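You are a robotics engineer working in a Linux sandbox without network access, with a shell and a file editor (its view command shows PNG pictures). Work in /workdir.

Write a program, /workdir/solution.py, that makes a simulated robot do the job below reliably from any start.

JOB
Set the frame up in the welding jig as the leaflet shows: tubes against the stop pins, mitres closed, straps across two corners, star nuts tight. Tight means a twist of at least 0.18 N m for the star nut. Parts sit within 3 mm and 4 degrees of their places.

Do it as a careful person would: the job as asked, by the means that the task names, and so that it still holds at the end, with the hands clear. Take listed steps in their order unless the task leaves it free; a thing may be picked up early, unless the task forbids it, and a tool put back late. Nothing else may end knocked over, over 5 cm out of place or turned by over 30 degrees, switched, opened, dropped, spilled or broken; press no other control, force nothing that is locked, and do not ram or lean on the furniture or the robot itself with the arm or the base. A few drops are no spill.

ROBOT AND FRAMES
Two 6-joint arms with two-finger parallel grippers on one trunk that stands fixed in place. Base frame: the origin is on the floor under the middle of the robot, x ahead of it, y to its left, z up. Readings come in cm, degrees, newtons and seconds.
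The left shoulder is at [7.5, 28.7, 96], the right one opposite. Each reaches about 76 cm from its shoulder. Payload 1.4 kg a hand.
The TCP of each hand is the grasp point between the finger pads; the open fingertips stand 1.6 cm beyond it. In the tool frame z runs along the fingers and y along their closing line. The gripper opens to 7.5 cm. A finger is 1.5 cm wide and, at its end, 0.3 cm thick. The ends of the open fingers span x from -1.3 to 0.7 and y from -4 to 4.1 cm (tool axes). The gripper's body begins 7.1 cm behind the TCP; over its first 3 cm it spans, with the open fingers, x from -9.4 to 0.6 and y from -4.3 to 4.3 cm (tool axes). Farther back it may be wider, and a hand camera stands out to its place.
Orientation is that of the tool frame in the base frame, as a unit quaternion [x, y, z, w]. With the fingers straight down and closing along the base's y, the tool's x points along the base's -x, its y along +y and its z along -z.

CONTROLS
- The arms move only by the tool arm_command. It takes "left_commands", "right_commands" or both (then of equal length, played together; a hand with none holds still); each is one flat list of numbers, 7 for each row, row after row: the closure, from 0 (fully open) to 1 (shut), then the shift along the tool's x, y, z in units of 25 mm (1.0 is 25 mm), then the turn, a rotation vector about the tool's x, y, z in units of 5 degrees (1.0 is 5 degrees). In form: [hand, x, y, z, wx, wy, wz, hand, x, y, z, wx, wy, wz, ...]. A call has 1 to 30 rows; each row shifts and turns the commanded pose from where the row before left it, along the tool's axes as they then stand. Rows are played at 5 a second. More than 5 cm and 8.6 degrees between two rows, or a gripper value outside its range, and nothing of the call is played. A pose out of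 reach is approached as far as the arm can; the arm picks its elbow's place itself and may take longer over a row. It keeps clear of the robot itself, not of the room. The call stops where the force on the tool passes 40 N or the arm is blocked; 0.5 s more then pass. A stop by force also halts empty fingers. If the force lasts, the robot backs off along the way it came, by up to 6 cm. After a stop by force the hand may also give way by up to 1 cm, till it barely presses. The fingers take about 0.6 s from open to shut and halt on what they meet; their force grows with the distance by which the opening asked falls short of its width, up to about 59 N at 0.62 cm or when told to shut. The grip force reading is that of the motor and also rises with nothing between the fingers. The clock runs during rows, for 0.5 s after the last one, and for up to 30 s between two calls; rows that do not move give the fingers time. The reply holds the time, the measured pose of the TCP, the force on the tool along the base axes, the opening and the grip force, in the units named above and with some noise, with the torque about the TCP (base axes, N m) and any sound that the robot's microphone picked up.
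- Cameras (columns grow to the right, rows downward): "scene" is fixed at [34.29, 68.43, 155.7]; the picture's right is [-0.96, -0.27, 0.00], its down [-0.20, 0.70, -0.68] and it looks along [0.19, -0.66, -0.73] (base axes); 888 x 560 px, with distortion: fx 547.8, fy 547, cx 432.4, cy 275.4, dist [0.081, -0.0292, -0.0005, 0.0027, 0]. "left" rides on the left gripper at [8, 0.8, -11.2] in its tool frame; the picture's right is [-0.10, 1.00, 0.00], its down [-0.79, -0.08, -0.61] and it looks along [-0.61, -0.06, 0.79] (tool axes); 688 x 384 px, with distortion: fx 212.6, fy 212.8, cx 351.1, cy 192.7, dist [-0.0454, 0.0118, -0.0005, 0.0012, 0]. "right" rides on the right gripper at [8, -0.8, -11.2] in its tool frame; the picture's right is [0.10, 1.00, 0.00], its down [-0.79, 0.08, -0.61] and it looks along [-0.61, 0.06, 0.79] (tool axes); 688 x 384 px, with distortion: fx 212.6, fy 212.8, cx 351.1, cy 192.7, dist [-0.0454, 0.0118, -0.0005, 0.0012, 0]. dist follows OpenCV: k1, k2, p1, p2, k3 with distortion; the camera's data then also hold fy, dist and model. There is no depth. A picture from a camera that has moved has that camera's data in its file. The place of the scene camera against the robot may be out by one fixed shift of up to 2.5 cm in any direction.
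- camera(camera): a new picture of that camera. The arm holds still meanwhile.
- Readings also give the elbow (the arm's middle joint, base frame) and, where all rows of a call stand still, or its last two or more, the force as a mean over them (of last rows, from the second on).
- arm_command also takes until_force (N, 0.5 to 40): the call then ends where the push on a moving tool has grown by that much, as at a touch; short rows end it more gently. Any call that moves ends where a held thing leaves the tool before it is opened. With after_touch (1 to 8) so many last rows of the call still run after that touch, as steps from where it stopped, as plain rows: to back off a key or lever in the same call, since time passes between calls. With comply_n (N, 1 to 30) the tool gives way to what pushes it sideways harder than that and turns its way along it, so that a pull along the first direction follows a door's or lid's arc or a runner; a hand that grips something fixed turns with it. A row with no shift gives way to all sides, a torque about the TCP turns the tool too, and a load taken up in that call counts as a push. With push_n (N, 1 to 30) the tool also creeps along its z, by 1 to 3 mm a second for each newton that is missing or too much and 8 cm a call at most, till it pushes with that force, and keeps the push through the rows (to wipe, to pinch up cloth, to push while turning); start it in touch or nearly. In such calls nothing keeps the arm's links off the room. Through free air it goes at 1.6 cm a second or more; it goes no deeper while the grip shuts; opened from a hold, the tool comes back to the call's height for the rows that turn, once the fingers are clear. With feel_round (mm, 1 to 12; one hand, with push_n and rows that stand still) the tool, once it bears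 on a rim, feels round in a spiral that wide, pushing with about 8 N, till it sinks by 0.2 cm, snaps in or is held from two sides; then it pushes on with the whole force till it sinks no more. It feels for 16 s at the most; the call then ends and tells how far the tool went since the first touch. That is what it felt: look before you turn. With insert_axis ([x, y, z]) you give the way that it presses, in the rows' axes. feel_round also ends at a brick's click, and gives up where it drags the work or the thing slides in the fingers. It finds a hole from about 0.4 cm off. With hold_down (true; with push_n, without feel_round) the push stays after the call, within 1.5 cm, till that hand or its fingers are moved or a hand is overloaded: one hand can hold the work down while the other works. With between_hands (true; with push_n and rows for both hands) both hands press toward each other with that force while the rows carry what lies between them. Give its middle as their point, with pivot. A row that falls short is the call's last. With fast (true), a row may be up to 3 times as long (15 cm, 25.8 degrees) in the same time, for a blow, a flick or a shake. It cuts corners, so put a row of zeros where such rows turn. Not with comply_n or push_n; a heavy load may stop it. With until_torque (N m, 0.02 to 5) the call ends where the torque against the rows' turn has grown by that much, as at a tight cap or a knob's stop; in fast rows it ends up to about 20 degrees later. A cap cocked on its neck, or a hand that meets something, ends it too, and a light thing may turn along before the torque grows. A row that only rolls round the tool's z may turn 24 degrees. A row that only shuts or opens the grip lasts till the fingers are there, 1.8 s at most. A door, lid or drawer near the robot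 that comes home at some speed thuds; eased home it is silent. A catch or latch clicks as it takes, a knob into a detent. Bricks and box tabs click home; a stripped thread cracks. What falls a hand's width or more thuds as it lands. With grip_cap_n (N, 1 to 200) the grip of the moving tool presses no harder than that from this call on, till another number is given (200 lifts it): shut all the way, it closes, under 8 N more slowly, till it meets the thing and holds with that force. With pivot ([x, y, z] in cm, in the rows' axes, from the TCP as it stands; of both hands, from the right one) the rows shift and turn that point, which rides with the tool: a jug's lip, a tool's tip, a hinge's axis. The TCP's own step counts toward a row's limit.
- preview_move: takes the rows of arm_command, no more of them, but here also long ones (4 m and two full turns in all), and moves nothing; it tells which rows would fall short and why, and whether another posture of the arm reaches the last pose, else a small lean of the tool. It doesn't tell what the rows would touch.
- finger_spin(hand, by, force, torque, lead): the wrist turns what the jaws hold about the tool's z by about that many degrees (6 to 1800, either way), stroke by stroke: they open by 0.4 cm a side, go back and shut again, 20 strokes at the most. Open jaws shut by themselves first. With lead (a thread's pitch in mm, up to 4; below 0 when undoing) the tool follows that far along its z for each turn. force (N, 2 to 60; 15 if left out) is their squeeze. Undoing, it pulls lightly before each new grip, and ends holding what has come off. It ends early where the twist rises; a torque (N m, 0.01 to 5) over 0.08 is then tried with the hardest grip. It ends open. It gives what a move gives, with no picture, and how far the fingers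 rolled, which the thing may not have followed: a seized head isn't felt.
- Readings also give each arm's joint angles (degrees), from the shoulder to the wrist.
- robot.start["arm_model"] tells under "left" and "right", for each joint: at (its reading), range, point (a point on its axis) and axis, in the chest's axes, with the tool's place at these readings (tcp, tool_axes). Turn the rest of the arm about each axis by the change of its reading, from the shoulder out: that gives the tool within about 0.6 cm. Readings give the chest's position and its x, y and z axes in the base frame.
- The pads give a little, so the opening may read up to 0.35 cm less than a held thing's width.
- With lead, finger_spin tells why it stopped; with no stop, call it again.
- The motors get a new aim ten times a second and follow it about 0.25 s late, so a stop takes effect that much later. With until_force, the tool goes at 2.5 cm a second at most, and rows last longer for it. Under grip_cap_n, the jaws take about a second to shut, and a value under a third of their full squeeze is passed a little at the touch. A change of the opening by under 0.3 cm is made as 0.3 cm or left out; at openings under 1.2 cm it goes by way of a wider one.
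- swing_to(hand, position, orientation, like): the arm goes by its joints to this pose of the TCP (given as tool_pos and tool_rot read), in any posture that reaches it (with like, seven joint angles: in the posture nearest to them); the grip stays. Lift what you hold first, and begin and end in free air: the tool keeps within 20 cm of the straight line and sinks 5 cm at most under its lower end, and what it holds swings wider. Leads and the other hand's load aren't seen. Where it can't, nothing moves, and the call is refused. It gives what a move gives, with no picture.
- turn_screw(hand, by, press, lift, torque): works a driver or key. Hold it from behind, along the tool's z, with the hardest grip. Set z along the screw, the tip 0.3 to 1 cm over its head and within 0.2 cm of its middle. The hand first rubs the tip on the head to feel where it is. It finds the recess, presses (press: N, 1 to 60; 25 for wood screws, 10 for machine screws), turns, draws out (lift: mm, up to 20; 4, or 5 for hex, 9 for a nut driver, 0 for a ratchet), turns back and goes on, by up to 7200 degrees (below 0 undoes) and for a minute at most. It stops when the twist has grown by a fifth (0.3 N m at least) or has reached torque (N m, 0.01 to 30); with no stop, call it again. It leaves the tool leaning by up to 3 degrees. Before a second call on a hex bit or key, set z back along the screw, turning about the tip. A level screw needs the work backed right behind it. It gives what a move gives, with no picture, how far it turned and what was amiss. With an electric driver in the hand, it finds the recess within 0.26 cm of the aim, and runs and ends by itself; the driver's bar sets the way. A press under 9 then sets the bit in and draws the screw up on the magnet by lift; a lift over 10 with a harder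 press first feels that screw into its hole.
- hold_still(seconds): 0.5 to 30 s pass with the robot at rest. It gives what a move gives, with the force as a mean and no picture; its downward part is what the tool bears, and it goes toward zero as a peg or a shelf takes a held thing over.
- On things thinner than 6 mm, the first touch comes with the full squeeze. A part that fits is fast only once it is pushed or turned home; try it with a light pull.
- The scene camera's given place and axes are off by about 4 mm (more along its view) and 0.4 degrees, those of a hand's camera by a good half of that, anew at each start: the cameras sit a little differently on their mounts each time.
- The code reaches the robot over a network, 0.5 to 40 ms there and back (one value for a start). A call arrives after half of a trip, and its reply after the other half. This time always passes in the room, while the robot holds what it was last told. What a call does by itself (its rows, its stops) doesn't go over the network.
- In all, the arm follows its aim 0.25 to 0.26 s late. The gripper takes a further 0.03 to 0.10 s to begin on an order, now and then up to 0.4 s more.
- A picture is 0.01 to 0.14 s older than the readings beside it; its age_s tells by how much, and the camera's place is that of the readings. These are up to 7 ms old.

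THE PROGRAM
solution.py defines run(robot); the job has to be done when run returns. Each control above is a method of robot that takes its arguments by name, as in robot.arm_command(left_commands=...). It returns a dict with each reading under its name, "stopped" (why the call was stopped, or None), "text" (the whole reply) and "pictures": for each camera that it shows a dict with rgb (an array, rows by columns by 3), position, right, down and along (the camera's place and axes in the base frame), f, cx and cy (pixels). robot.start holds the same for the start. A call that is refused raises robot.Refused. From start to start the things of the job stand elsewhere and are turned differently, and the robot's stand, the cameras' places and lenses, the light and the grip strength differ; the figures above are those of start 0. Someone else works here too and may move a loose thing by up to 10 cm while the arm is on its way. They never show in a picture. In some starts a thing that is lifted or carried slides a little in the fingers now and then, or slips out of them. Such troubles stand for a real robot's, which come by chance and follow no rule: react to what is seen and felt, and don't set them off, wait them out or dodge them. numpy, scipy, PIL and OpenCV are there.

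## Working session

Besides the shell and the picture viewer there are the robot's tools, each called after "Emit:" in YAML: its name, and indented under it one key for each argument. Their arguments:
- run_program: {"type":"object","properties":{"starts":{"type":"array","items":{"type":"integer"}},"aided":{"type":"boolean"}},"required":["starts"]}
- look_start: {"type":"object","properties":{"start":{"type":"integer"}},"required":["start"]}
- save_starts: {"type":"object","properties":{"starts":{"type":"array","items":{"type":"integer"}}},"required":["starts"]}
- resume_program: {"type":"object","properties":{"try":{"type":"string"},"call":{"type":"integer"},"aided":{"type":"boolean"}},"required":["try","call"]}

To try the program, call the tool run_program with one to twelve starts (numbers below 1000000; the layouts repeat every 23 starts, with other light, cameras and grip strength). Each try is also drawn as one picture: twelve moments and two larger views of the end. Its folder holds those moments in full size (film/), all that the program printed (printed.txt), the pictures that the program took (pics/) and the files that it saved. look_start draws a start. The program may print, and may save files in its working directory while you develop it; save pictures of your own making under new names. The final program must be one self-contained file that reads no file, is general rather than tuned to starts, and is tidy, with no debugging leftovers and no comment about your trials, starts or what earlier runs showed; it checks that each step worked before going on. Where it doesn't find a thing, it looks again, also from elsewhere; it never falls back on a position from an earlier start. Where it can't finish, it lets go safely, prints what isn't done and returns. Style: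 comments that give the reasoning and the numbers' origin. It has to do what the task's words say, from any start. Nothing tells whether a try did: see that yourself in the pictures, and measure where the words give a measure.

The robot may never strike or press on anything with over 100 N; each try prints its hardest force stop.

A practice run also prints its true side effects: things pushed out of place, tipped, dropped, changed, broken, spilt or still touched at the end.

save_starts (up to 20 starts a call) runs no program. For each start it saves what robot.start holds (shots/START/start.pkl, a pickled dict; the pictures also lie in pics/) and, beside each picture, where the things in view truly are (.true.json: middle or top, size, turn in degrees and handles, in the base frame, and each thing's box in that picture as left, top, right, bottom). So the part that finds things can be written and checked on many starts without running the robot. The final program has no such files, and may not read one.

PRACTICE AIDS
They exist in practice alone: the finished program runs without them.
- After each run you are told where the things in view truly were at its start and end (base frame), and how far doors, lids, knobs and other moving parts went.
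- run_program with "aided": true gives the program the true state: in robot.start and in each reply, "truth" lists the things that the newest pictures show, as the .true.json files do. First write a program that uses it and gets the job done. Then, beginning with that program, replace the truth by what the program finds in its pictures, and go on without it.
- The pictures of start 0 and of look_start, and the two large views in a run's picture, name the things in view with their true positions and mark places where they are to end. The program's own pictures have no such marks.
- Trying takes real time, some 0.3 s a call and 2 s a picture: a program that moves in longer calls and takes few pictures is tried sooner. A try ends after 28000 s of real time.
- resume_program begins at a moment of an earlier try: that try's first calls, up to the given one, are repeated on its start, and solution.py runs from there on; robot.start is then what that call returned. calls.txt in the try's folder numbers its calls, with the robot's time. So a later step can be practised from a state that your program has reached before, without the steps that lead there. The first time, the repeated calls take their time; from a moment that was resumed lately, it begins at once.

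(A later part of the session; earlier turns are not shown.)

```bash
cd /workdir && cat src/00_head.py src/10_parts.py src/15_hand.py
```

```text
"""Sets a mitred frame up in the welding jig: pins, tubes, straps, star nuts.

Lengths are in cm and angles in degrees.  All places are given in the jig's frame: its
origin is on the table under the plate's middle, x points away from the yellow edge,
y to the left and z up.  The plate's grid of holes is the yardstick: every picture of a
hand camera that shows it corrects that arm's model.
"""
from collections import namedtuple

import cv2
import numpy as np
from scipy import ndimage
from scipy.linalg import block_diag
from scipy.spatial import ConvexHull
from scipy.spatial.transform import Rotation

DEG = np.pi / 180
UP = np.array([0.0, 0.0, 1.0])


class Trouble(Exception):
    """A step did not go as planned; the caller looks again and tries anew."""


class Stopped(Trouble):
    """The robot ended a move early."""


# ---------------------------------------------------------------- poses

def turn(axis, angle):
    """Rotation matrices about the x, y or z axis (0, 1, 2), for any array of angles."""
    c, s = np.cos(np.multiply(angle, DEG)), np.sin(np.multiply(angle, DEG))
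    i, j = (axis + 1) % 3, (axis + 2) % 3
    R = np.zeros(np.shape(angle) + (3, 3))
    R[..., axis, axis], R[..., i, i], R[..., j, j], R[..., i, j], R[..., j, i] = 1, c, c, -s, s
    return R


def pose(R=np.eye(3), p=(0, 0, 0)):
    T = np.zeros(np.broadcast_shapes(np.shape(R)[:-2], np.shape(p)[:-1]) + (4, 4))
    T[..., :3, :3], T[..., :3, 3], T[..., 3, 3] = R, p, 1
    return T


def inverse(T):
    return np.linalg.inv(T)


def apply(T, points):
    """Points carried by a pose; for an array of poses, all the points by each."""
    shift = T[:3, 3] if T.ndim == 2 else T[..., None, :3, 3]
    return np.asarray(points) @ np.swapaxes(T[..., :3, :3], -1, -2) + shift


def shifted(T, shift):
    return pose(T[..., :3, :3], T[..., :3, 3] + shift)


def nudged(T, step):
    """T shifted by step[:3] and turned about its own origin by the rotation vector step[3:]."""
    R = cv2.Rodrigues(np.asarray(step[3:], float) * DEG)[0]
    return pose(R @ T[:3, :3], T[:3, 3] + step[:3])


def gap(A, B):
    """The step that nudges A onto B."""
    spin = Rotation.from_matrix(B[:3, :3] @ A[:3, :3].T).as_rotvec(degrees=True)
    return np.r_[B[:3, 3] - A[:3, 3], spin]


def norm(v):
    return np.linalg.norm(v, axis=-1)


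def unit(v):
    return v / np.maximum(norm(v), 1e-9)[..., None]


def most_like(poses, T):
    """The pose that is turned least from T."""
    return poses[(poses[:, :3, :3] * T[:3, :3]).sum((1, 2)).argmax()]


def heading(v):
    return np.degrees(np.arctan2(v[1], v[0]))


def wrap(angle, period=360):
    return (angle + period / 2) % period - period / 2


def flat(x, y, z, yaw=0.0):
    return pose(turn(2, yaw), (x, y, z))


def circle(count):
    """Unit vectors evenly round the z axis."""
    return turn(2, np.arange(count) * 360 / count)[:, :, 0]


def pointing(yaw, lean=0.0, toward=0.0):
    """Fingers down, turned by yaw, then their tips swung out by lean toward a heading."""
    return turn(2, toward) @ turn(1, -lean) @ turn(2, yaw - toward) @ turn(1, 180)


def eased(count):
    """Shares of a way, the last being 1, in steps that are half as long at both ends."""
    share = np.arange(1, count + 1) / count
    return 0.5 * share + 0.5 * share ** 2 * (3 - 2 * share)


def slopes(function, count, step=1e-3):
    """A function's value at zero and its Jacobian there."""
    value = function(np.zeros(count))
    return value, np.stack([(function(e) - value) / step for e in np.eye(count) * step], -1)


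# ---------------------------------------------------------------- the jig and its parts

SQUARE = [(1, 1), (-1, 1), (-1, -1), (1, -1)]


def at_height(outline, z):
    return np.c_[outline, np.full(len(outline), z)]


def planes_round(corners):
    """The faces of the corners' convex hull, as rows of outward normal and offset."""
    return np.unique(ConvexHull(corners).equations.round(4), axis=0)


def rounded(length, width, radius):
    arcs = circle(16)[:, :2].reshape(4, 4, 2)
    arcs = np.concatenate([arcs, np.roll(arcs, -1, 0)[:, :1]], 1)
    middles = np.multiply(SQUARE, (length / 2 - radius, width / 2 - radius))
    return (middles[:, None] + radius * arcs).reshape(-1, 2)


def mitred(length):
    """A tube from above, its long side toward +y."""
    return [(length / 2, 1), (-length / 2, 1), (2 - length / 2, -1), (length / 2 - 2, -1)]


def divided(corners):
    """A closed outline with its sides cut into pieces of 0.5 cm at most: one look at a picture for each."""
    corners = np.array(corners, float)[:, :2]
    return np.vstack([np.linspace(a, b, int(norm(b - a) / 0.5) + 1, endpoint=False)
                      for a, b in zip(corners, np.roll(corners, -1, 0))])


def rim(outline, z):
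    """The pieces of an anticlockwise outline at the height z, as (points, outward, along)."""
    after = np.roll(outline, -1, 0)
    along = at_height(unit(after - outline), 0)
    return np.stack([at_height((outline + after) / 2, z), np.cross(along, UP), along])


class Face:
    """A flat side by which a thing is known: its outline at the height z and circles (radius, z), rolled about x."""

    def __init__(self, corners, z, circles=(), roll=0):
        R = turn(0, roll)
        self.normal, self.rim = R[:, 2], rim(divided(corners), z) @ R.T
        self.circles = np.concatenate([np.zeros((3, 0, 3))] + [
            np.stack([circle(12) * radius + height * UP, circle(12), np.cross(UP, circle(12))])
            for radius, height in circles], 1) @ R.T


class Prism:
    """An outline in x and y (anticlockwise), drawn out from the height low to high."""

    def __init__(self, corners, low, high):
        corners = np.array(corners, float)[:, :2]
        self.outline, self.low, self.high = divided(corners), low, high
        self.corners = np.vstack([at_height(corners, low), at_height(corners, high)])
        self.points = np.vstack([at_height(self.outline, low), at_height(self.outline, high)])
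        self.planes, self.rim = planes_round(self.corners), rim(self.outline, high)

    def edges(self, eye, inner=True):
        """The pieces of its contour for an eye, and its inner edges, like rim as (points, outward, along)."""
        middle, normal, along = self.rim
        front, found = ((eye - middle) * normal).sum(1) > 0, []
        for z, way in ((self.high, 1), (self.low, -1)):
            if (eye[2] - z) * way > 0:
                found.append(np.stack([at_height(middle[:, :2], z), normal, along])[:, inner | ~front])
            else:
                found.append(np.stack([at_height(middle[:, :2], z), way * UP + 0 * normal, along])[:, front])
        for z in np.arange(self.low + 0.25, self.high - 0.2, 0.25):
            found.append(np.stack([at_height(self.outline, z), normal + np.roll(normal, 1, 0),
                                   UP + 0 * normal])[:, front != np.roll(front, 1)])
        return np.concatenate(found, 1)

    def blocks(self, eye, points):
        """Which of the points the prism hides from the eye; its outer 0.5 mm do not count."""
        a = self.planes[:, :3] @ eye + self.planes[:, 3] + 0.05
        b = points @ self.planes[:, :3].T + self.planes[:, 3] + 0.05
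        share = a / np.where(a == b, 1e-9, a - b)
        return np.where(a > b, share, 0).max(1, initial=0) < np.where(a > b, 1, share).min(1, initial=1)


class Kind:
    """A sort of thing: its prisms (the first has its colour), the faces that may lie on top, and its weight in N."""

    def __init__(self, name, count, tint, prisms, faces=(), period=360, weight=0.0, bore=0.0):
        self.name, self.count, self.tint, self.prisms, self.period = name, count, tint, prisms, period
        self.weight, self.bore = weight, bore
        self.top, self.bottom = prisms[0].high, min(prism.low for prism in prisms)
        self.points = np.vstack([prism.points for prism in prisms])
        self.faces = faces or [Face(prisms[0].outline, self.top)]


def tube(name, length, weight):
    """A square tube; rolled over, it shows its long or its short wall."""
    walls = [Face(np.multiply(SQUARE, (wall / 2, 1)), 1, roll=roll) for wall, roll in ((length, -90), (length - 4, 90))]
    return Kind(name, 2, "grey", [Prism(mitred(length), -1, 1)], [Face(mitred(length), 1)] + walls, weight=weight)


class Part:
    """A thing at its pose T; put tells that a hand has laid it there."""

    def __init__(self, kind, T, put=False):
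        self.kind, self.T, self.put = kind, T, put

    @property
    def place(self):
        return self.T[:3, 3]

    def distance(self, points):
        """How far the points lie outside the part; below 0 inside it."""
        points = apply(inverse(self.T), points)
        return np.min([(points @ prism.planes[:, :3].T + prism.planes[:, 3]).max(-1) for prism in self.kind.prisms], 0)

    def hides(self, eye, points):
        back = inverse(self.T)
        return np.any([prism.blocks(apply(back, eye), apply(back, points)) for prism in self.kind.prisms], 0)


# All sizes were measured in the hand cameras' pictures, against the holes' pitch of 5 cm.
TABLE_HEIGHT = 74.0
PLATE_UNDERSIDE, PLATE_TOP, PLATE_HALF, HOLE_RADIUS = 1.4, 2.6, (10.0, 15.0), 0.8
STUDS = np.array([(-2.5, 7.5), (2.5, -7.5)])
# The holes' rims are eased, so their dark begins 0.4 mm under the plate's top.
HOLES = np.array([(x, y, PLATE_TOP - 0.04) for x in np.arange(-7.5, 8, 5) for y in np.arange(-12.5, 13, 5)
                  if norm(STUDS - (x, y)).min() > 1])
STUD_TOP = PLATE_TOP + 4.7
NUT_WIDTH = 3.75
STAR = circle(36) * (1.67 + 0.22 * np.cos(np.arange(36) * 60 * DEG))[:, None]
BAR = rounded(9.75, 2.15, 0.87)

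# A pin's head is 2.4 cm high; its chamfers make it look a little lower.
PIN = Kind("stop pin", 4, "red", [Prism(circle(24) * 1.24, -1.13, 1.17), Prism(circle(16) * 0.76, -3.2, -1.13)],
           period=15, weight=1.4)
LONG, SHORT = TUBES = tube("long tube", 22.35, 2.7), tube("short tube", 12.35, 1.4)
STRAP = Kind("strap", 2, "yellow", [Prism(BAR, -0.5, 0.5)], [Face(BAR, 0.5, [(0.48, 0.5)])], 180, weight=1.5, bore=0.48)
NUT = Kind("star nut", 2, "black", [Prism(STAR, -0.05, 1.05), Prism(circle(12) * 0.9, -1.05, -0.05)],
           [Face(STAR, 1.05, [(0.38, 1.05), (0.66, 1.05)]), Face(STAR, 0.05, [(0.38, 1.05), (0.9, 1.05)], 180)], 60, bore=0.66)
HOLDER = Kind("pin holder", 1, "green", [Prism(rounded(20.8, 5.6, 0.6), -1.2, 1.2)], period=180)
PLATE = Kind("plate", 1, "grey", [Prism(rounded(2 * PLATE_HALF[0], 2 * PLATE_HALF[1], 0.3), PLATE_UNDERSIDE, PLATE_TOP)])
STUD = Kind("stud", 2, "grey", [Prism(circle(8) * 0.42, PLATE_TOP + 1.3, STUD_TOP),
                                Prism(circle(6) * 0.8, PLATE_TOP, PLATE_TOP + 1.3)])
STUD.points = np.vstack([at_height(circle(8)[:, :2] * 0.42, z) for z in np.arange(STUD_TOP, PLATE_TOP, -0.8)]
                        + [STUD.prisms[1].points])
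JIG = [Part(PLATE, pose())] + [Part(STUD, flat(*stud, 0)) for stud in STUDS]


# ---------------------------------------------------------------- the hand's shape

FULL_OPENING, FINGERTIP = 7.5, 1.6
# A finger as the hand's camera shows it, from tip to root, in the tool's frame: the height
# z, where its back edge lies in x, and its thickness.  Its front edge stays at x = 0.6.
FINGER = np.array([(1.6, -0.44, 0.30), (0, -1.83, 0.52), (-2, -3.08, 1.09), (-4, -6.0, 1.97),
                   (-5.3, -9.3, 2.45), (-6.6, -9.3, 2.75)])
FINGER_FRONT = 0.6


def box(*spans):
    return np.array(np.meshgrid(*spans)).reshape(3, -1).T


def hand_solids(opening):
    """The corners of the convex pieces that the fingers and the gripper's body consist of."""
    sections = [box((back, FINGER_FRONT), (opening / 2, opening / 2 + thick), z) for z, back, thick in FINGER]
    pieces = [np.vstack(sections[:3]), np.vstack(sections[2:])]
    return pieces + [piece * (1, -1, 1) for piece in pieces] + [box((-9.4, 0.7), (-4.6, 4.6), (-6.6, -20))]


def finger_points(opening):
    """Points over both fingers, the tips first, so close that no stud passes between them."""
    points = []
    for z in np.r_[FINGERTIP:-3:-0.4, -3.5:-7:-0.8]:
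        back, thick = (np.interp(-z, -FINGER[:, 0], FINGER[:, k]) for k in (1, 2))
        across = np.linspace(back, FINGER_FRONT, int((FINGER_FRONT - back) / 1.1) + 2)
        points.append(box(across, np.outer((1, -1), (opening / 2, opening / 2 + thick)).ravel(), z))
    return np.vstack(points)


# The gripper's body, and the camera, which sits at (8, -11.2) and looks 37.6 degrees toward
# the fingers.  Their lowest edges were felt out on the bench with the hand leaning both ways.
BODY_POINTS = np.vstack([box(np.linspace(-10.2, 1.2, 11), np.linspace(-5, 5, 9), -6.3),
                         box((-10.2, 1.2), np.linspace(-5, 5, 9), (-8, -10)),
                         box(np.linspace(-1.8, 1.8, 4), np.linspace(-2.6, 2.6, 5), (-2.2, -0.9, 0.4, 1.6))
                         @ turn(1, 37.6) + (8, 0, -11.2)])


def hand_points(opening):
    return np.vstack([finger_points(opening), BODY_POINTS])


def finger_outline(opening):
    """The fingers' edges that the camera sees against the room: (points, outward, along)."""
    z, back, thick = FINGER[::-1].T
    front_z, back_z = np.linspace(1.1, -5, 22), np.linspace(1.3, -2, 14)
    front = np.c_[np.full(22, FINGER_FRONT), opening / 2 + np.interp(front_z, z, thick), front_z]
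    rear = np.c_[np.interp(back_z, z, back), np.full(14, opening / 2), back_z]
    edges = np.array([np.r_[front, rear], np.repeat([(0, 1, 0), (0, -1, 0)], (22, 14), 0),
                      unit(np.r_[np.gradient(front, axis=0), np.gradient(rear, axis=0)])])
    return np.concatenate([edges, edges * (1, -1, 1)], 1)
```

```bash
cd /workdir && cat src/20_view.py
```

```text
# ---------------------------------------------------------------- pictures

class View:
    """A picture with its lens and its camera's pose T (axes: right, down, along)."""

    def __init__(self, picture):
        self.K = np.array([[picture["f"], 0, picture["cx"]], [0, picture["fy"], picture["cy"]], [0, 0, 1]])
        self.dist = np.array(picture["dist"], float)
        axes = np.array([picture["right"], picture["down"], picture["along"]]).T
        self.T = pose(Rotation.from_matrix(axes).as_matrix(), picture["position"])
        self.rgb = cv2.GaussianBlur(picture["rgb"].astype(np.float32), (0, 0), 0.7)
        self.grey = self.rgb.mean(-1)
        self.free = np.ones(self.grey.shape, np.float32)     # 0 where the hand itself shows

    def project(self, points, T=None):
        T = self.T if T is None else T
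        c = (points - T[:3, 3]) @ T[:3, :3]
        depth = np.maximum(c[..., 2], 1e-3)
        # The lens formula folds back far outside the picture, so such points are held off.
        x, y = np.clip(c[..., 0] / depth, -2.5, 2.5), np.clip(c[..., 1] / depth, -2.5, 2.5)
        k1, k2, p1, p2, k3 = self.dist
        r = x * x + y * y
        gain = 1 + r * (k1 + r * (k2 + r * k3))
        u = x * gain + 2 * p1 * x * y + p2 * (r + 2 * x * x)
        v = y * gain + 2 * p2 * x * y + p1 * (r + 2 * y * y)
        return np.stack([self.K[0, 0] * u + self.K[0, 2], self.K[1, 1] * v + self.K[1, 2]], -1)

    def rays(self, pixels):
        n = cv2.undistortPointsIter(np.array(pixels, float).reshape(-1, 1, 2), self.K, self.dist,
                                    None, None, (cv2.TERM_CRITERIA_COUNT, 20, 0)).reshape(-1, 2)
        return unit(np.c_[n, np.ones(len(n))] @ self.T[:3, :3].T)

    def ground(self, pixels, z):
        """Where the pixels' rays meet the level z."""
        d = self.rays(pixels)
        return self.T[:3, 3] + d * ((z - self.T[2, 3]) / np.minimum(d[:, 2], -1e-3))[:, None]

    @staticmethod
    def sample(image, pixels):
        """The image between its pixels; 0 outside."""
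        if not pixels.size:
            return np.zeros(pixels.shape[:-1] + image.shape[2:])
        uv = pixels.astype(np.float32).reshape(-1, pixels.shape[-2], 2)
        out = cv2.remap(image, uv[..., 0], uv[..., 1], cv2.INTER_LINEAR)
        return out.reshape(pixels.shape[:-1] + image.shape[2:])

    def paint(self, image, solids, T, margin):
        """Blanks an image where convex solids show, and so many pixels round them."""
        for corners in solids:
            outline = cv2.convexHull(np.rint(self.project(corners, T)).astype(np.int32))
            cv2.fillConvexPoly(image, outline, 0)
            cv2.polylines(image, [outline], True, 0, 2 * margin)

    def sees(self, points):
        return self.sample(self.free, self.project(points)) > 0.99

    def doubt_at(self, point):
        """The covariance with which the error of the camera's pose displaces a point."""
        lever = np.c_[np.eye(3), np.cross(np.eye(3), point - self.T[:3, 3]).T * DEG]
        return lever @ self.doubt @ lever.T + 0.02 ** 2 * np.eye(3)


def grid(middle, reach, z, step):
    """A field of points at the level z, for looking at a picture as if from above."""
    x, y = np.meshgrid(*(m + np.arange(-r, r + 1e-6, step) for m, r in zip(middle, np.broadcast_to(reach, 2))),
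                       indexing="ij")
    return np.stack([x, y, np.full_like(x, z)], -1)


def find_edges(view, image, points, outward, along, reach, T=None, darker=False):
    """Seeks, across each piece of outline, the steepest rise of the image toward the outside.

    In a colour image a change either way counts, but only a fall where darker is true.
    Returns the pixels found, the outline's normals in the picture and the rise per pixel.
    """
    uv = view.project(points, T)
    tangent = unit(view.project(points + 0.01 * along, T) - uv)
    normal = tangent[:, ::-1] * (1, -1)
    normal *= np.sign(((view.project(points + 0.01 * outward, T) - uv) * normal).sum(1))[:, None]
    steps = np.arange(-reach - 1.5, reach + 1.51, 0.5)
    line = uv[:, None] + steps[:, None] * normal[:, None]
    profile = sum(view.sample(image, line + side * tangent[:, None]) for side in (-0.7, 0, 0.7)) / 3
    rise = 2 * ndimage.gaussian_filter1d(profile, 1.2, axis=1, order=1, mode="nearest")
    if rise.ndim == 3:
        rise = norm(rise) * ((rise.sum(-1) < 0) | ~np.reshape(darker, (-1, 1)))
    clear = ndimage.minimum_filter1d(view.sample(view.free, line), 7, axis=1, mode="nearest") > 0.99
    peak = (rise[:, 1:-1] > rise[:, :-2]) & (rise[:, 1:-1] >= rise[:, 2:]) & clear[:, 1:-1]
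    merit = peak * rise[:, 1:-1] * np.exp(-0.5 * (steps[1:-1] / reach) ** 2)
    i, k = np.arange(len(uv)), merit.argmax(1) + 1
    a, b, c = rise[i, k - 1], rise[i, k], rise[i, k + 1]
    offset = steps[k] + 0.25 * np.clip((a - c) / np.minimum(a - 2 * b + c, -1e-9), -2, 2)
    return uv + offset[:, None] * normal, normal, np.where(merit.max(1) > 0, b, 0)


def robust_step(misses, jacobian, weights, prior, drift, scale):
    """Least squares that discounts misses beyond scale pixels.

    prior is the information on the unknowns beforehand, drift how far they have left their
    prior mean.  Returns the step, the information that the misses add and their weights.
    """
    step = np.zeros(jacobian.shape[1])
    for _ in range(6):
        w = weights / (1 + ((misses + jacobian @ step) / scale) ** 2) ** 1.5
        info = (jacobian * w[:, None]).T @ jacobian
        step = -np.linalg.solve(info + prior, jacobian.T @ (w * misses) + prior @ drift)
    return step, info, w


# ---------------------------------------------------------------- seeing the plate

def dark_spots(view, middle, reach, z):
    """Places at the level z that are darker than a ring round them, as the holes are."""
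    points = grid(middle, reach, z, 0.2)
    uv = view.project(points)
    shade = cv2.GaussianBlur(np.log(view.sample(view.grey, uv) + 6), (0, 0), 1.7)
    ring = np.stack([np.roll(shade, tuple(d), (0, 1)) for d in np.rint(circle(8)[:, :2] * 7).astype(int)])
    depth = (np.sort(ring, 0)[1] - shade) * (ndimage.minimum_filter(view.sample(view.free, uv), 9) > 0.99)
    peaks = (depth == ndimage.maximum_filter(depth, 11)) & (depth > 0.2)
    return points[peaks], uv[peaks]


def lay_grid(spots, yaws, scales, reach):
    """The best ways to lay the plate's holes on the spots: (score, yaw, scale, middle)."""
    low = spots[:, :2].min(0) - 40
    field = np.ones(np.ceil((spots[:, :2].max(0) + 40 - low) / 0.2).astype(int), np.uint8)
    field[tuple(np.rint((spots[:, :2] - low) / 0.2).astype(int).T)] = 0
    field = np.exp(-(cv2.distanceTransform(field, cv2.DIST_L2, 5) * 0.2 / 0.9) ** 2)
    ways = []
    for yaw in yaws:
        for scale in scales:
            holes = (HOLES @ turn(2, yaw).T)[:, :2] * scale
            middles = (spots[:, None, :2] - holes).reshape(-1, 2)
            middles = middles[norm(middles) < reach]
            if len(middles):
                cells = np.rint((middles[:, None] + holes - low) / 0.2).astype(int)
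                score = field[cells[..., 0], cells[..., 1]].sum(1)
                ways.append((score.max(), yaw, scale, middles[score.argmax()]))
    return sorted(ways, key=lambda way: -way[0])


def fit_spots(view, T, pixels, holes, prior):
    """Moves the camera pose T so that the holes fall on the pixels where they were seen."""
    start = T
    for scale in (12, 4, 2):
        misses, J = slopes(lambda s: (view.project(holes, nudged(T, s)) - pixels).ravel(), 6)
        T = nudged(T, robust_step(misses, J, np.ones(len(misses)), prior, gap(start, T), scale)[0])
    return T


def fit_rims(view, T, holes, expected, prior):
    """Fits the camera pose T to the holes' rims: (pose, information, holes that agree)."""
    outward = np.tile(circle(16), (len(holes), 1))
    centres = np.repeat(holes, 16, 0)
    # Blur makes dark holes look smaller, so their radius is a seventh unknown.
    prior7, widen = np.diag(np.full(7, 1 / 0.04 ** 2)), 0.0
    prior7[:6, :6] = prior
    for reach in (3, 2, 1.5):
        rims = centres + (HOLE_RADIUS + widen) * outward
        found, normal, rise = find_edges(view, view.grey, rims, outward, np.cross(UP, outward), reach, T)
        misses, J = slopes(lambda s: ((view.project(rims + s[6] * outward, nudged(T, s[:6])) - found)
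                                      * normal).sum(1), 7)
        step, info, w = robust_step(misses, J, np.clip(rise / 3 - 0.5, 0, 1), prior7,
                                    np.r_[gap(expected, T), widen], reach / 2.5)
        T, widen = nudged(T, step[:6]), widen + step[6]
    info = info[:6, :6] - np.outer(info[:6, 6], info[6, :6]) / (info[6, 6] + prior7[6, 6])
    return T, info, w.reshape(-1, 16).mean(1) > 0.4


def yellow_edge(view, T):
    """How much yellower the plate's near edge is than its far edge, with the camera at T."""
    def yellowness(x):
        points = np.c_[np.full(15, x), np.linspace(-12, 12, 15), np.full(15, PLATE_TOP)]
        rgb = view.sample(view.rgb, view.project(points, T)) + 6
        return np.percentile(np.log(rgb[:, 1] / rgb[:, 2]), 70)
    return yellowness(0.3 - PLATE_HALF[0]) - yellowness(PLATE_HALF[0] - 0.6)


def search_plate(view):
    """The camera's pose over the plate, wherever on the bench that stands, or None.

    The view's own pose is the one that the robot reads, in the base frame.
    """
    z = TABLE_HEIGHT + PLATE_TOP
    spots, pixels = dark_spots(view, (52, 12), (31, 69), z)         # all that the arms can reach
    if len(spots) < 12:
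        return None
    # Readings that are 6 degrees out stretch the view from above by up to a tenth.
    loose = np.diag(1 / np.array([4.0, 4, 4, 6, 6, 6]) ** 2)
    best, most = None, 14           # a grid laid one step beside the true one explains fewer
    for _, yaw, scale, middle in lay_grid(spots, np.arange(-90, 90, 3), (0.9, 0.95, 1, 1.05, 1.1), 200)[:6]:
        for half_turn in (0, 180):
            plate = flat(*middle, z - PLATE_TOP, yaw + half_turn)
            apart = norm(apply(plate, HOLES * (scale, scale, 1))[:, None] - spots)
            near = apart.min(1) < 1.3
            T = fit_spots(view, inverse(plate) @ view.T, pixels[apart.argmin(1)[near]], HOLES[near], loose)
            T, _, agree = fit_rims(view, T, HOLES, T, loose)
            if agree.sum() > most and yellow_edge(view, T) > 0.3:
                best, most = T, agree.sum()
    return best


def sight_plate(view, holes, spread):
    """Corrects view.T, whose covariance is spread, by the holes; returns the information won."""
    holes = holes[view.sees(holes)]
    # Holes that are seen flatter than 14 degrees are slits of two pixels or so.
    holes = holes[unit(view.T[:3, 3] - holes)[:, 2] > 0.25]
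    if len(holes) < 3:
        return None
    prior, T = inverse(spread), view.T
    spots, pixels = dark_spots(view, (0, 0), 17, PLATE_TOP)
    ways = lay_grid(spots, (-3, -1.5, 0, 1.5, 3), (1,), 2.3) if len(spots) else []   # under half a pitch
    if ways and ways[0][0] > 2.5:
        apart = norm(apply(flat(*ways[0][3], 0, ways[0][1]), holes)[:, None] - spots)
        near = apart.min(1) < 1.0
        if near.sum() >= 3:
            T = fit_spots(view, T, pixels[apart.argmin(1)[near]], holes[near], prior / 4)
    T, _, agree = fit_rims(view, T, holes, view.T, prior)
    if agree.sum() < 3:
        return None
    view.T, info, agree = fit_rims(view, T, holes[agree], view.T, prior)
    view.holes = int(agree.sum())  #DBG
    return info
```

```bash
cd /workdir && cat src/25_find.py
```

```text
# ---------------------------------------------------------------- seeing the parts

def ramp(value, low, high):
    return np.clip((value - low) / (high - low), 0, 1)


def hues(rgb):
    """Log ratios red/green and green/blue, which light and shade hardly change."""
    return -np.diff(np.log(rgb + 8))


def wood_hue(view):
    """The hues of the bench round the plate: the reference that takes out a camera's colour cast."""
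    points = grid((2, 0), (14, 30), 0, 1.0)
    points = points[(abs(points[..., :2]) > np.add(PLATE_HALF, 2)).any(-1) & view.sees(points)]
    return np.median(hues(view.sample(view.rgb, view.project(points))), 0)


def tint_maps(view, wood):
    """How red, yellow, green and grey each pixel is, from 0 to 1.

    The ramps lie about half way between the wood's hues and those of the parts in glare.
    """
    warm, sunny = np.moveaxis(hues(cv2.GaussianBlur(view.rgb, (0, 0), 0.6)) - wood, -1, 0)
    red, green = ramp(warm, 0.22, 0.45), ramp(-warm, 0.28, 0.42)
    neither = (1 - red) * (1 - green)
    grey, light = ramp(-sunny, 0.07, 0.17) * neither, np.log(view.grey + 8)
    # Black takes on the bench's hue where that is all that lights it.
    black = np.maximum(grey, ramp(np.median(light) - light, 0.9, 1.3) * (1 - green))
    return {"red": red, "green": green, "grey": grey, "black": black, "light": light,
            "yellow": ramp(sunny - 0.6 * warm, 0.12, 0.24) * ramp(sunny, 0, 0.1) * neither}


def detail(eye, points):
    """Pixels to the cm on a level surface, in its foreshortened direction (the lens has f = 212)."""
    way = eye - points
    return 212 * np.maximum(way[..., 2], 0) / (way ** 2).sum(-1)


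def in_sight(view, points, others):
    """Which points show in the picture, hidden neither by the hand nor by other things."""
    seen, eye = view.sees(points), view.T[:3, 3]
    for other in others:
        if seen.any() and norm(other.place - points.mean(0)) < 24:
            seen &= ~other.hides(eye, points)
    return seen


def find_seams(view, points, outward, along):
    """Seeks a thin dark line between two tubes across each point: how far out it begins, and how wide it is.

    A seam is about 70 % dark, so its width follows from the light that it swallows.  It counts
    as wide where there is no tube on both sides of it.
    """
    across = np.arange(-0.6, 0.61, 0.05)
    lines = points[:, None] + across[:, None] * outward[:, None]
    shade = sum(view.sample(view.grey, view.project(lines + side * along[:, None])) + 1 for side in (-0.15, 0, 0.15))
    ends = shade[:, [0, -1]]
    dark = np.maximum(0.99 - shade / ends.min(1)[:, None], 1e-6)
    width = np.where(ends.max(1) < 1.3 * ends.min(1), dark.sum(1) * 0.05 / 0.7, 1)
    return dark ** 2 @ across / (dark ** 2).sum(1) - width / 2, width


def telling_edges(part, eye):
    """The edges by which an eye in a part's own frame knows it, in groups; the first bounds the part's colour.

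    Of flat things only the upper face counts, as their sides mirror the bench.  A pin shows all its
    edges; a fallen nut, being black all over, only its contour.  Also says whether the part may hide some.
    """
    kind = part.kind
    if kind is PIN:
        return [prism.edges(eye) for prism in kind.prisms], True
    face = max(kind.faces, key=lambda face: face.normal @ (part.T[2, :3] + 0.7 * unit(eye)))
    circles = [face.circles] if face.normal @ unit(eye) > 0.3 else []
    if kind is NUT and part.T[2, 2] < 0.95:
        star, boss = (prism.edges(eye, inner=False) for prism in kind.prisms)
        return [star, boss[:, ~kind.prisms[0].blocks(eye, 2 * boss[0] - eye)]] + circles, True
    return [face.rim] + circles, False


def outline_misses(view, part, others, reach):
    """Compares a part's edges with a picture: their misses in pixels, slopes and weights.

    An edge counts where the part's own colour lies just inside it.
    """
    kind, camera = part.kind, inverse(part.T) @ view.T
    pieces, whole = telling_edges(part, camera[:3, 3])
    points, outward, along = np.concatenate(pieces, 1)
    world, away = apply(part.T, points), outward @ part.T[:3, :3].T
    # At a mitre, a tube ends where the dark gap begins, not where the next tube does.
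    tubes = [other for other in others if other.kind in TUBES and kind in TUBES]
    apart, beyond = (np.min([np.full(len(world), 9)] + [tube.distance(world + out * away - 0.5 * UP) for tube in tubes], 0)
                     for out in (0, 0.7))
    seen = in_sight(view, world, others + [part] * whole) & ((beyond < 0) | (apart > 0.4))
    begin, width = np.zeros(len(world)), np.ones(len(world))
    if (mitre := seen & (beyond < 0)).any():
        begin[mitre], width[mitre] = find_seams(view, world[mitre], away[mitre], along[mitre] @ part.T[:3, :3].T)
    shut = width < 0.015            # where no seam shows, the tube reaches right up to the next
    begin[shut], width[shut] = apart[shut], 0.03
    if not seen.any():
        return np.zeros(0), np.zeros((0, 6)), np.zeros(0)
    found, normal, rise = find_edges(view, view.rgb, points[seen], outward[seen], along[seen], reach, camera, mitre[seen])
    thin = width[seen] < 0.15
    found[thin], rise[thin] = view.project(world + begin[:, None] * away)[seen][thin], 100 * width[seen][thin] + 1.5
    own, world = view.sample(view.tints[kind.tint], found - 2 * normal), world[seen]
    coloured = (np.arange(len(points)) < pieces[0].shape[1])[seen]
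    weight = ramp(rise, 1.5, 5) * np.where(coloured, own, 1 - own if kind is PIN else 1)
    misses = ((view.project(world + 0.01 * np.eye(4, 3, -1)[:, None]) - found) * normal).sum(-1)
    slope = (misses[1:] - misses[0]).T / 0.01
    return misses[0], np.c_[slope, np.cross(world - part.place, slope) * DEG], weight


def freedom(shift, spin, axes=np.eye(3), pivot=np.zeros(3)):
    """The information of a prior with these spreads along and about three axes through a pivot."""
    A = np.kron(np.eye(2), axes.T)
    A[:3, 3:] = axes.T @ np.cross(np.eye(3), pivot).T * DEG
    return A.T @ np.diag(1 / np.r_[shift, spin] ** 2.0) @ A


RESTING = freedom((1.5, 1.5, 0.01), (0.05, 0.05, 15))
TUMBLED = freedom((1.5, 1.5, 1), (12, 12, 15))
ON_STUD = freedom((0.03, 0.03, 0.4), (0.3, 0.3, 15))


def fit_part(views, part, others, prior=RESTING, reaches=(6, 4, 2.5, 2)):
    """The part, moved onto its edges in the pictures; each may show it displaced by its own doubt.

    Its fit is the share of the edges in sight that are found, its seen how many are in sight,
    and its apparent pose the one in the last picture.
    """
    T, offsets = part.T, np.zeros((len(views), 3))
    if part.kind is PIN:            # a turn about its own axis does not show
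        prior = prior + freedom((1e3, 1e3, 1e3), (1e3, 1e3, 0.01), T[:3, :3])
    prior = block_diag(prior, *(inverse(view.doubt_at(part.place)) for view in views))
    for reach in reaches:
        misses, J, weights = zip(*(outline_misses(view, Part(part.kind, shifted(T, offset)), others, reach)
                                   for view, offset in zip(views, offsets)))
        step, _, agree = robust_step(np.concatenate(misses), np.c_[np.vstack(J), block_diag(*(j[:, :3] for j in J))],
                                     np.concatenate(weights), prior, np.r_[gap(part.T, T), offsets.ravel()], reach / 2)
        T, offsets = nudged(T, step[:6]), offsets + step[6:].reshape(-1, 3)
    fitted = Part(part.kind, T)
    fitted.seen, fitted.apparent = len(agree), shifted(T, offsets[-1])
    fitted.share = agree.sum() / max(len(agree), 0.4 * len(part.kind.prisms[0].outline))
    # A tube that lies shifted along itself still has its long edges in place, but not its ends.
    sideways = np.vstack(J)[:, :3] @ T[:3, :2]
    found, shown = ((sideways.T * weights) @ sideways + 20 * np.eye(2) for weights in (agree, 1))
    fitted.worst = np.linalg.eigvals(np.linalg.solve(shown, found)).real.min()
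    fitted.fit = min(fitted.share, fitted.worst + 0.15)
    return fitted


def fit_either_way(views, part, others, *how):
    """Like fit_part, but a pin is also tried end for end, as its head looks the same both ways.

    Behind an upright pin there are many edges that pass for a shank, so one picture does not tell.
    """
    fitted, upright = fit_part(views, part, others, *how), abs(part.T[2, 2]) > 0.7
    if part.kind is PIN and len(views) > upright:
        flipped = fit_part(views, Part(PIN, fitted.T @ pose(turn(1, 180))), others, *how)
        chance = 0.3 if upright else 0.2        # the share of edges that is found where there are none
        if (flipped.share - chance) * flipped.seen > (fitted.share - chance) * fitted.seen + 2:
            return flipped
    return fitted


def is_there(part, caution=0.0):
    """Whether a fit is good enough.

    Round things fit from 0.4 up and 0.3 at most where they are not.  Straight edges are easier
    to see, from 0.55 up, but half of them still match when the thing is shifted along itself.
    """
    return part.fit > (0.33 if part.kind in (PIN, NUT) else 0.45) + caution


def from_above(views, tint, points, others):
    """How much of a tint the pictures show at the points, the finer views counting more."""
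    total, weights = np.zeros(points.shape[:-1]), 1.0
    for view in views:
        uv, shown, free = view.project(points), view.tints[tint].copy(), view.free.copy()
        for other in others:
            solid, camera = [other.kind.prisms[0].corners], inverse(other.T) @ view.T
            if other.kind is PLATE and points[0, 0, 2] < PLATE_TOP:     # it hides what is lower
                view.paint(free, solid, camera, 1)
            elif other.kind is not PLATE and other.kind.tint == tint:   # what is known must not be found again
                view.paint(shown, solid, camera, 1)
        # A pixel's width and the doubt of the camera's pose both blur the place.
        blur = 1 / np.clip(detail(view.T[:3, 3], points), 0.01, 8) ** 2 + np.trace(view.doubt_at(points.mean((0, 1)))) / 3
        weight = view.sample(free, uv) / blur
        total, weights = total + weight * view.sample(shown, uv), weights + weight
    return (total / weights).astype(np.float32)


def stencil(outline, step, bore=0.0):
    """A filter that gives the mean inside an outline less the mean in a band round it and in its bore."""
    half = int(norm(outline).max() / step) + 5
    inside = np.zeros((2 * half + 1,) * 2, np.uint8)
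    cv2.fillPoly(inside, [np.rint((outline[:, ::-1] / step + half) * 16).astype(np.int32)], 1, shift=4)
    band = cv2.dilate(inside, np.ones((5, 5), np.uint8)) - inside
    radii = norm(grid((0, 0), half, 0, 1)) * step
    inside = cv2.erode(inside, np.ones((3, 3), np.uint8)) * (radii >= 1.2 * bore)
    band = band + 5 * (radii < 0.8 * bore)
    return (inside / inside.sum() - band / band.sum()).astype(np.float32)


def peaks(score, least, count):
    """The cells of a map's highest local maxima."""
    cells = np.argwhere((score == ndimage.maximum_filter(score, 7)) & (score > least))
    return [tuple(cell) for cell in cells[np.argsort(-score[tuple(cells.T)])[:count]]]


def over_plate(points, margin=0.0):
    return (abs(points[..., :2]) < np.add(PLATE_HALF, margin)).all(-1)


def flat_spots(views, kind, others, middle, reach, support):
    """Level poses on a support of some height at which a flat thing's top face fits its colour."""
    points = grid(middle, reach, support + kind.top - kind.bottom, 0.25)
    shown, yaws = from_above(views, kind.tint, points, others), np.arange(0, kind.period, 3)
    if kind.tint in ("grey", "black"):
        near = over_plate(points, 2.5)
        if points[0, 0, 2] > PLATE_TOP and near.any():      # the plate is grey too, but darker than a tube
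            light = from_above(views, "light", points, [])
            shown[near] *= ramp(abs(light - np.median(light[near])), 0.1, 0.35)[near]
        shown -= cv2.morphologyEx(shown, cv2.MORPH_OPEN, np.ones((25, 25)))     # floor and leaflet are over 6 cm broad
    outline = at_height(kind.prisms[0].outline, 0)
    scores = np.array([cv2.filter2D(shown, -1, stencil((outline @ turn(2, yaw).T)[:, :2], 0.25, kind.bore),
                                    borderType=cv2.BORDER_REPLICATE) for yaw in yaws])
    return [flat(*points[cell][:2], support - kind.bottom, yaws[scores[:, cell[0], cell[1]].argmax()] + flip)
            for cell in peaks(scores.max(0), 0.3, 4) for flip in ((0, 180) if kind.period == 360 else (0,))]


def slanted(slant, step):
    """Turns that lean the z axis over by slant, toward all sides."""
    return list(turn(2, np.arange(0, 360, step)) @ turn(1, slant))


def flat_guesses(views, kind, others, middle, reach, dropped):
    """Poses of a flat thing with their priors: on the bench, and once dropped also rolled over or on other things."""
    level, aslant = [np.eye(3)], [turn(1, pitch) for pitch in (-12, 0, 12)]
    if dropped and kind in TUBES:
        level += [turn(0, 90), turn(0, -90)]
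        aslant = [pitched @ rolled for pitched in aslant for rolled in level]
    elif dropped and kind is NUT:   # it comes to rest on its back, on its rim, or on rim and boss
        level, aslant = level + [turn(0, 180)], slanted(20, 120) + slanted(45, 45) + slanted(90, 45) + slanted(160, 120)
    guesses = []
    for support in (0, 1.3, PLATE_TOP, PLATE_TOP + 2) if dropped else (0,):
        for T in flat_spots(views, kind, others, middle, reach, support):
            if support == 0 or support >= PLATE_TOP and over_plate(T[:3, 3]):
                guesses += [(T @ pose(R), RESTING) for R in level]
            if support or dropped and kind is NUT:
                guesses += [(T @ pose(R), TUMBLED) for R in aslant]
    return guesses


def pin_guesses(views, others, middle, reach):
    """Poses of a pin under the reddest places, with their priors."""
    upright, fallen = [np.eye(3)], slanted(90, 30) + [turn(1, 180)]
    disc, guesses, reddest = stencil(circle(16)[:, :2] * 1.2, 0.25).clip(-0.004), [], []
    # What the pin rests on, and its head's height there.
    for ground, z, turns in ((None, 1.24, fallen), (None, 3.2, upright), (HOLDER, 3.7, upright + fallen),
                             (PLATE, PLATE_TOP + 1.2, upright + fallen), (PLATE, PLATE_TOP + 3.2, upright)):
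        points = grid(middle, reach, z, 0.25)
        score = cv2.filter2D(from_above(views, "red", points, others), -1, disc)
        reddest += [(score[cell], points[cell]) for cell in peaks(score, 0.35, 1)]
        for other in others:
            if other.kind in (HOLDER, PLATE):
                inside = other.distance(points * (1, 1, 0) + (other.place[2] + other.kind.top - 0.6) * UP) < -0.5
                score *= inside if other.kind is ground else ~inside
        if ground in (None, *(other.kind for other in others)):
            guesses += [(pose(R, points[cell]), RESTING) for cell in peaks(score, 0.35, 2) for R in turns]
    for _, place in sorted(reddest, key=lambda entry: -entry[0])[:2]:
        guesses += [(pose(R, place), TUMBLED) for slant in (25, 55, 85) for R in slanted(slant, 60)]
    return guesses


def finest(views, place):
    """The four views that show a place in most detail."""
    return sorted((view for view in views if view.sees(place[None])[0]), key=lambda view: -detail(view.T[:3, 3], place))[:4]


def plausible(part, prior, others):
    """Whether a thing can be at this pose: it rests on something and is inside nothing."""
    def apart(points, things):
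        return np.min([other.distance(apply(part.T, points)) for other in things], initial=9)

    # The middle of the thinnest part lies 5 mm deep.  Shanks go into holes, and studs through things.
    body = part.kind.prisms[0]
    solid = body.points if part.kind is PIN or prior is ON_STUD else part.kind.points
    if apart(solid, others) < -0.4 or apart([body.corners.mean(0)], others[len(JIG):]) < 0.33:
        return False
    propped, lowest = apart(part.kind.points, others) < 0.5, apply(part.T, part.kind.points)[:, 2].min()
    if lowest < -0.5 or lowest > 0.5 and not propped and prior is not ON_STUD:
        return False
    if prior is TUMBLED:            # it has to be clearly aslant; a slight slant needs something to lean on
        level = abs(part.T[2, 1:3]).max() if part.kind in TUBES else abs(part.T[2, 2])
        return level < np.cos((3 if propped else 20) * DEG)
    sunk = part.kind is PIN and part.T[2, 2] > 0.9 and over_plate(part.place) and part.place[2] < PLATE_TOP + 2
    return not sunk or norm(HOLES[:, :2] - part.place[:2]).min() < 0.3


def right_way_up(views, nut, others):
    """Whether a nut shows its brass ring in its top, where that fills a fifth of the disc tested, and none in its boss."""
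    for side in (1, -1):
        disc = apply(nut.T, np.vstack([radius * circle(12) for radius in (0.4, 0.65, 0.9)]) + side * NUT.top * UP)
        brass = [view.sample(view.tints["yellow"], view.project(disc)).mean() for view in views
                 if side * nut.T[:3, 2] @ unit(view.T[:3, 3] - nut.place) > 0.5 and in_sight(view, disc, others).all()]
        if brass and (max(brass) > 0.07) != (side > 0):
            return False
    return True


def seek(views, kind, others, guesses, caution):
    """The best fitting thing of a kind that any of the guesses leads to; or None.  Caution asks for a better fit."""
    def luck(part, prior):          # free to tumble, a fit catches some 15 pieces of edge anywhere
        return 15 / max(part.seen, 15) * (prior is TUMBLED)

    def merit(entry):               # lying level is also likelier
        return entry[0].fit - luck(*entry[:2]) - 0.04 * (entry[1] is TUMBLED)

    found = [(Part(kind, T), prior, finest(views, T[:3, 3])) for T, prior in guesses]
    for wide, reaches, keep in (((10, 7), (6, 3), 5), ((), (3, 2, 2), 1)):
        # The guesses for what has fallen over are rougher.
        found = [(fit_part(best, part, others, prior, wide * bool(prior is TUMBLED or part.T[2, 2] < -0.9) + reaches), prior, best)
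                 for part, prior, best in found if best]
        found = [(part, prior, best) for part, prior, best in found
                 if plausible(part, prior, others) and (kind is not NUT or right_way_up(best, part, others))]
        found = sorted(found, key=merit, reverse=True)[:keep]
    if found:
        part, prior, best = found[0]
        part = fit_either_way(best, part, others, prior, (2,))
        return part if is_there(part, max(luck(part, prior), 0.05 + caution)) else None
```

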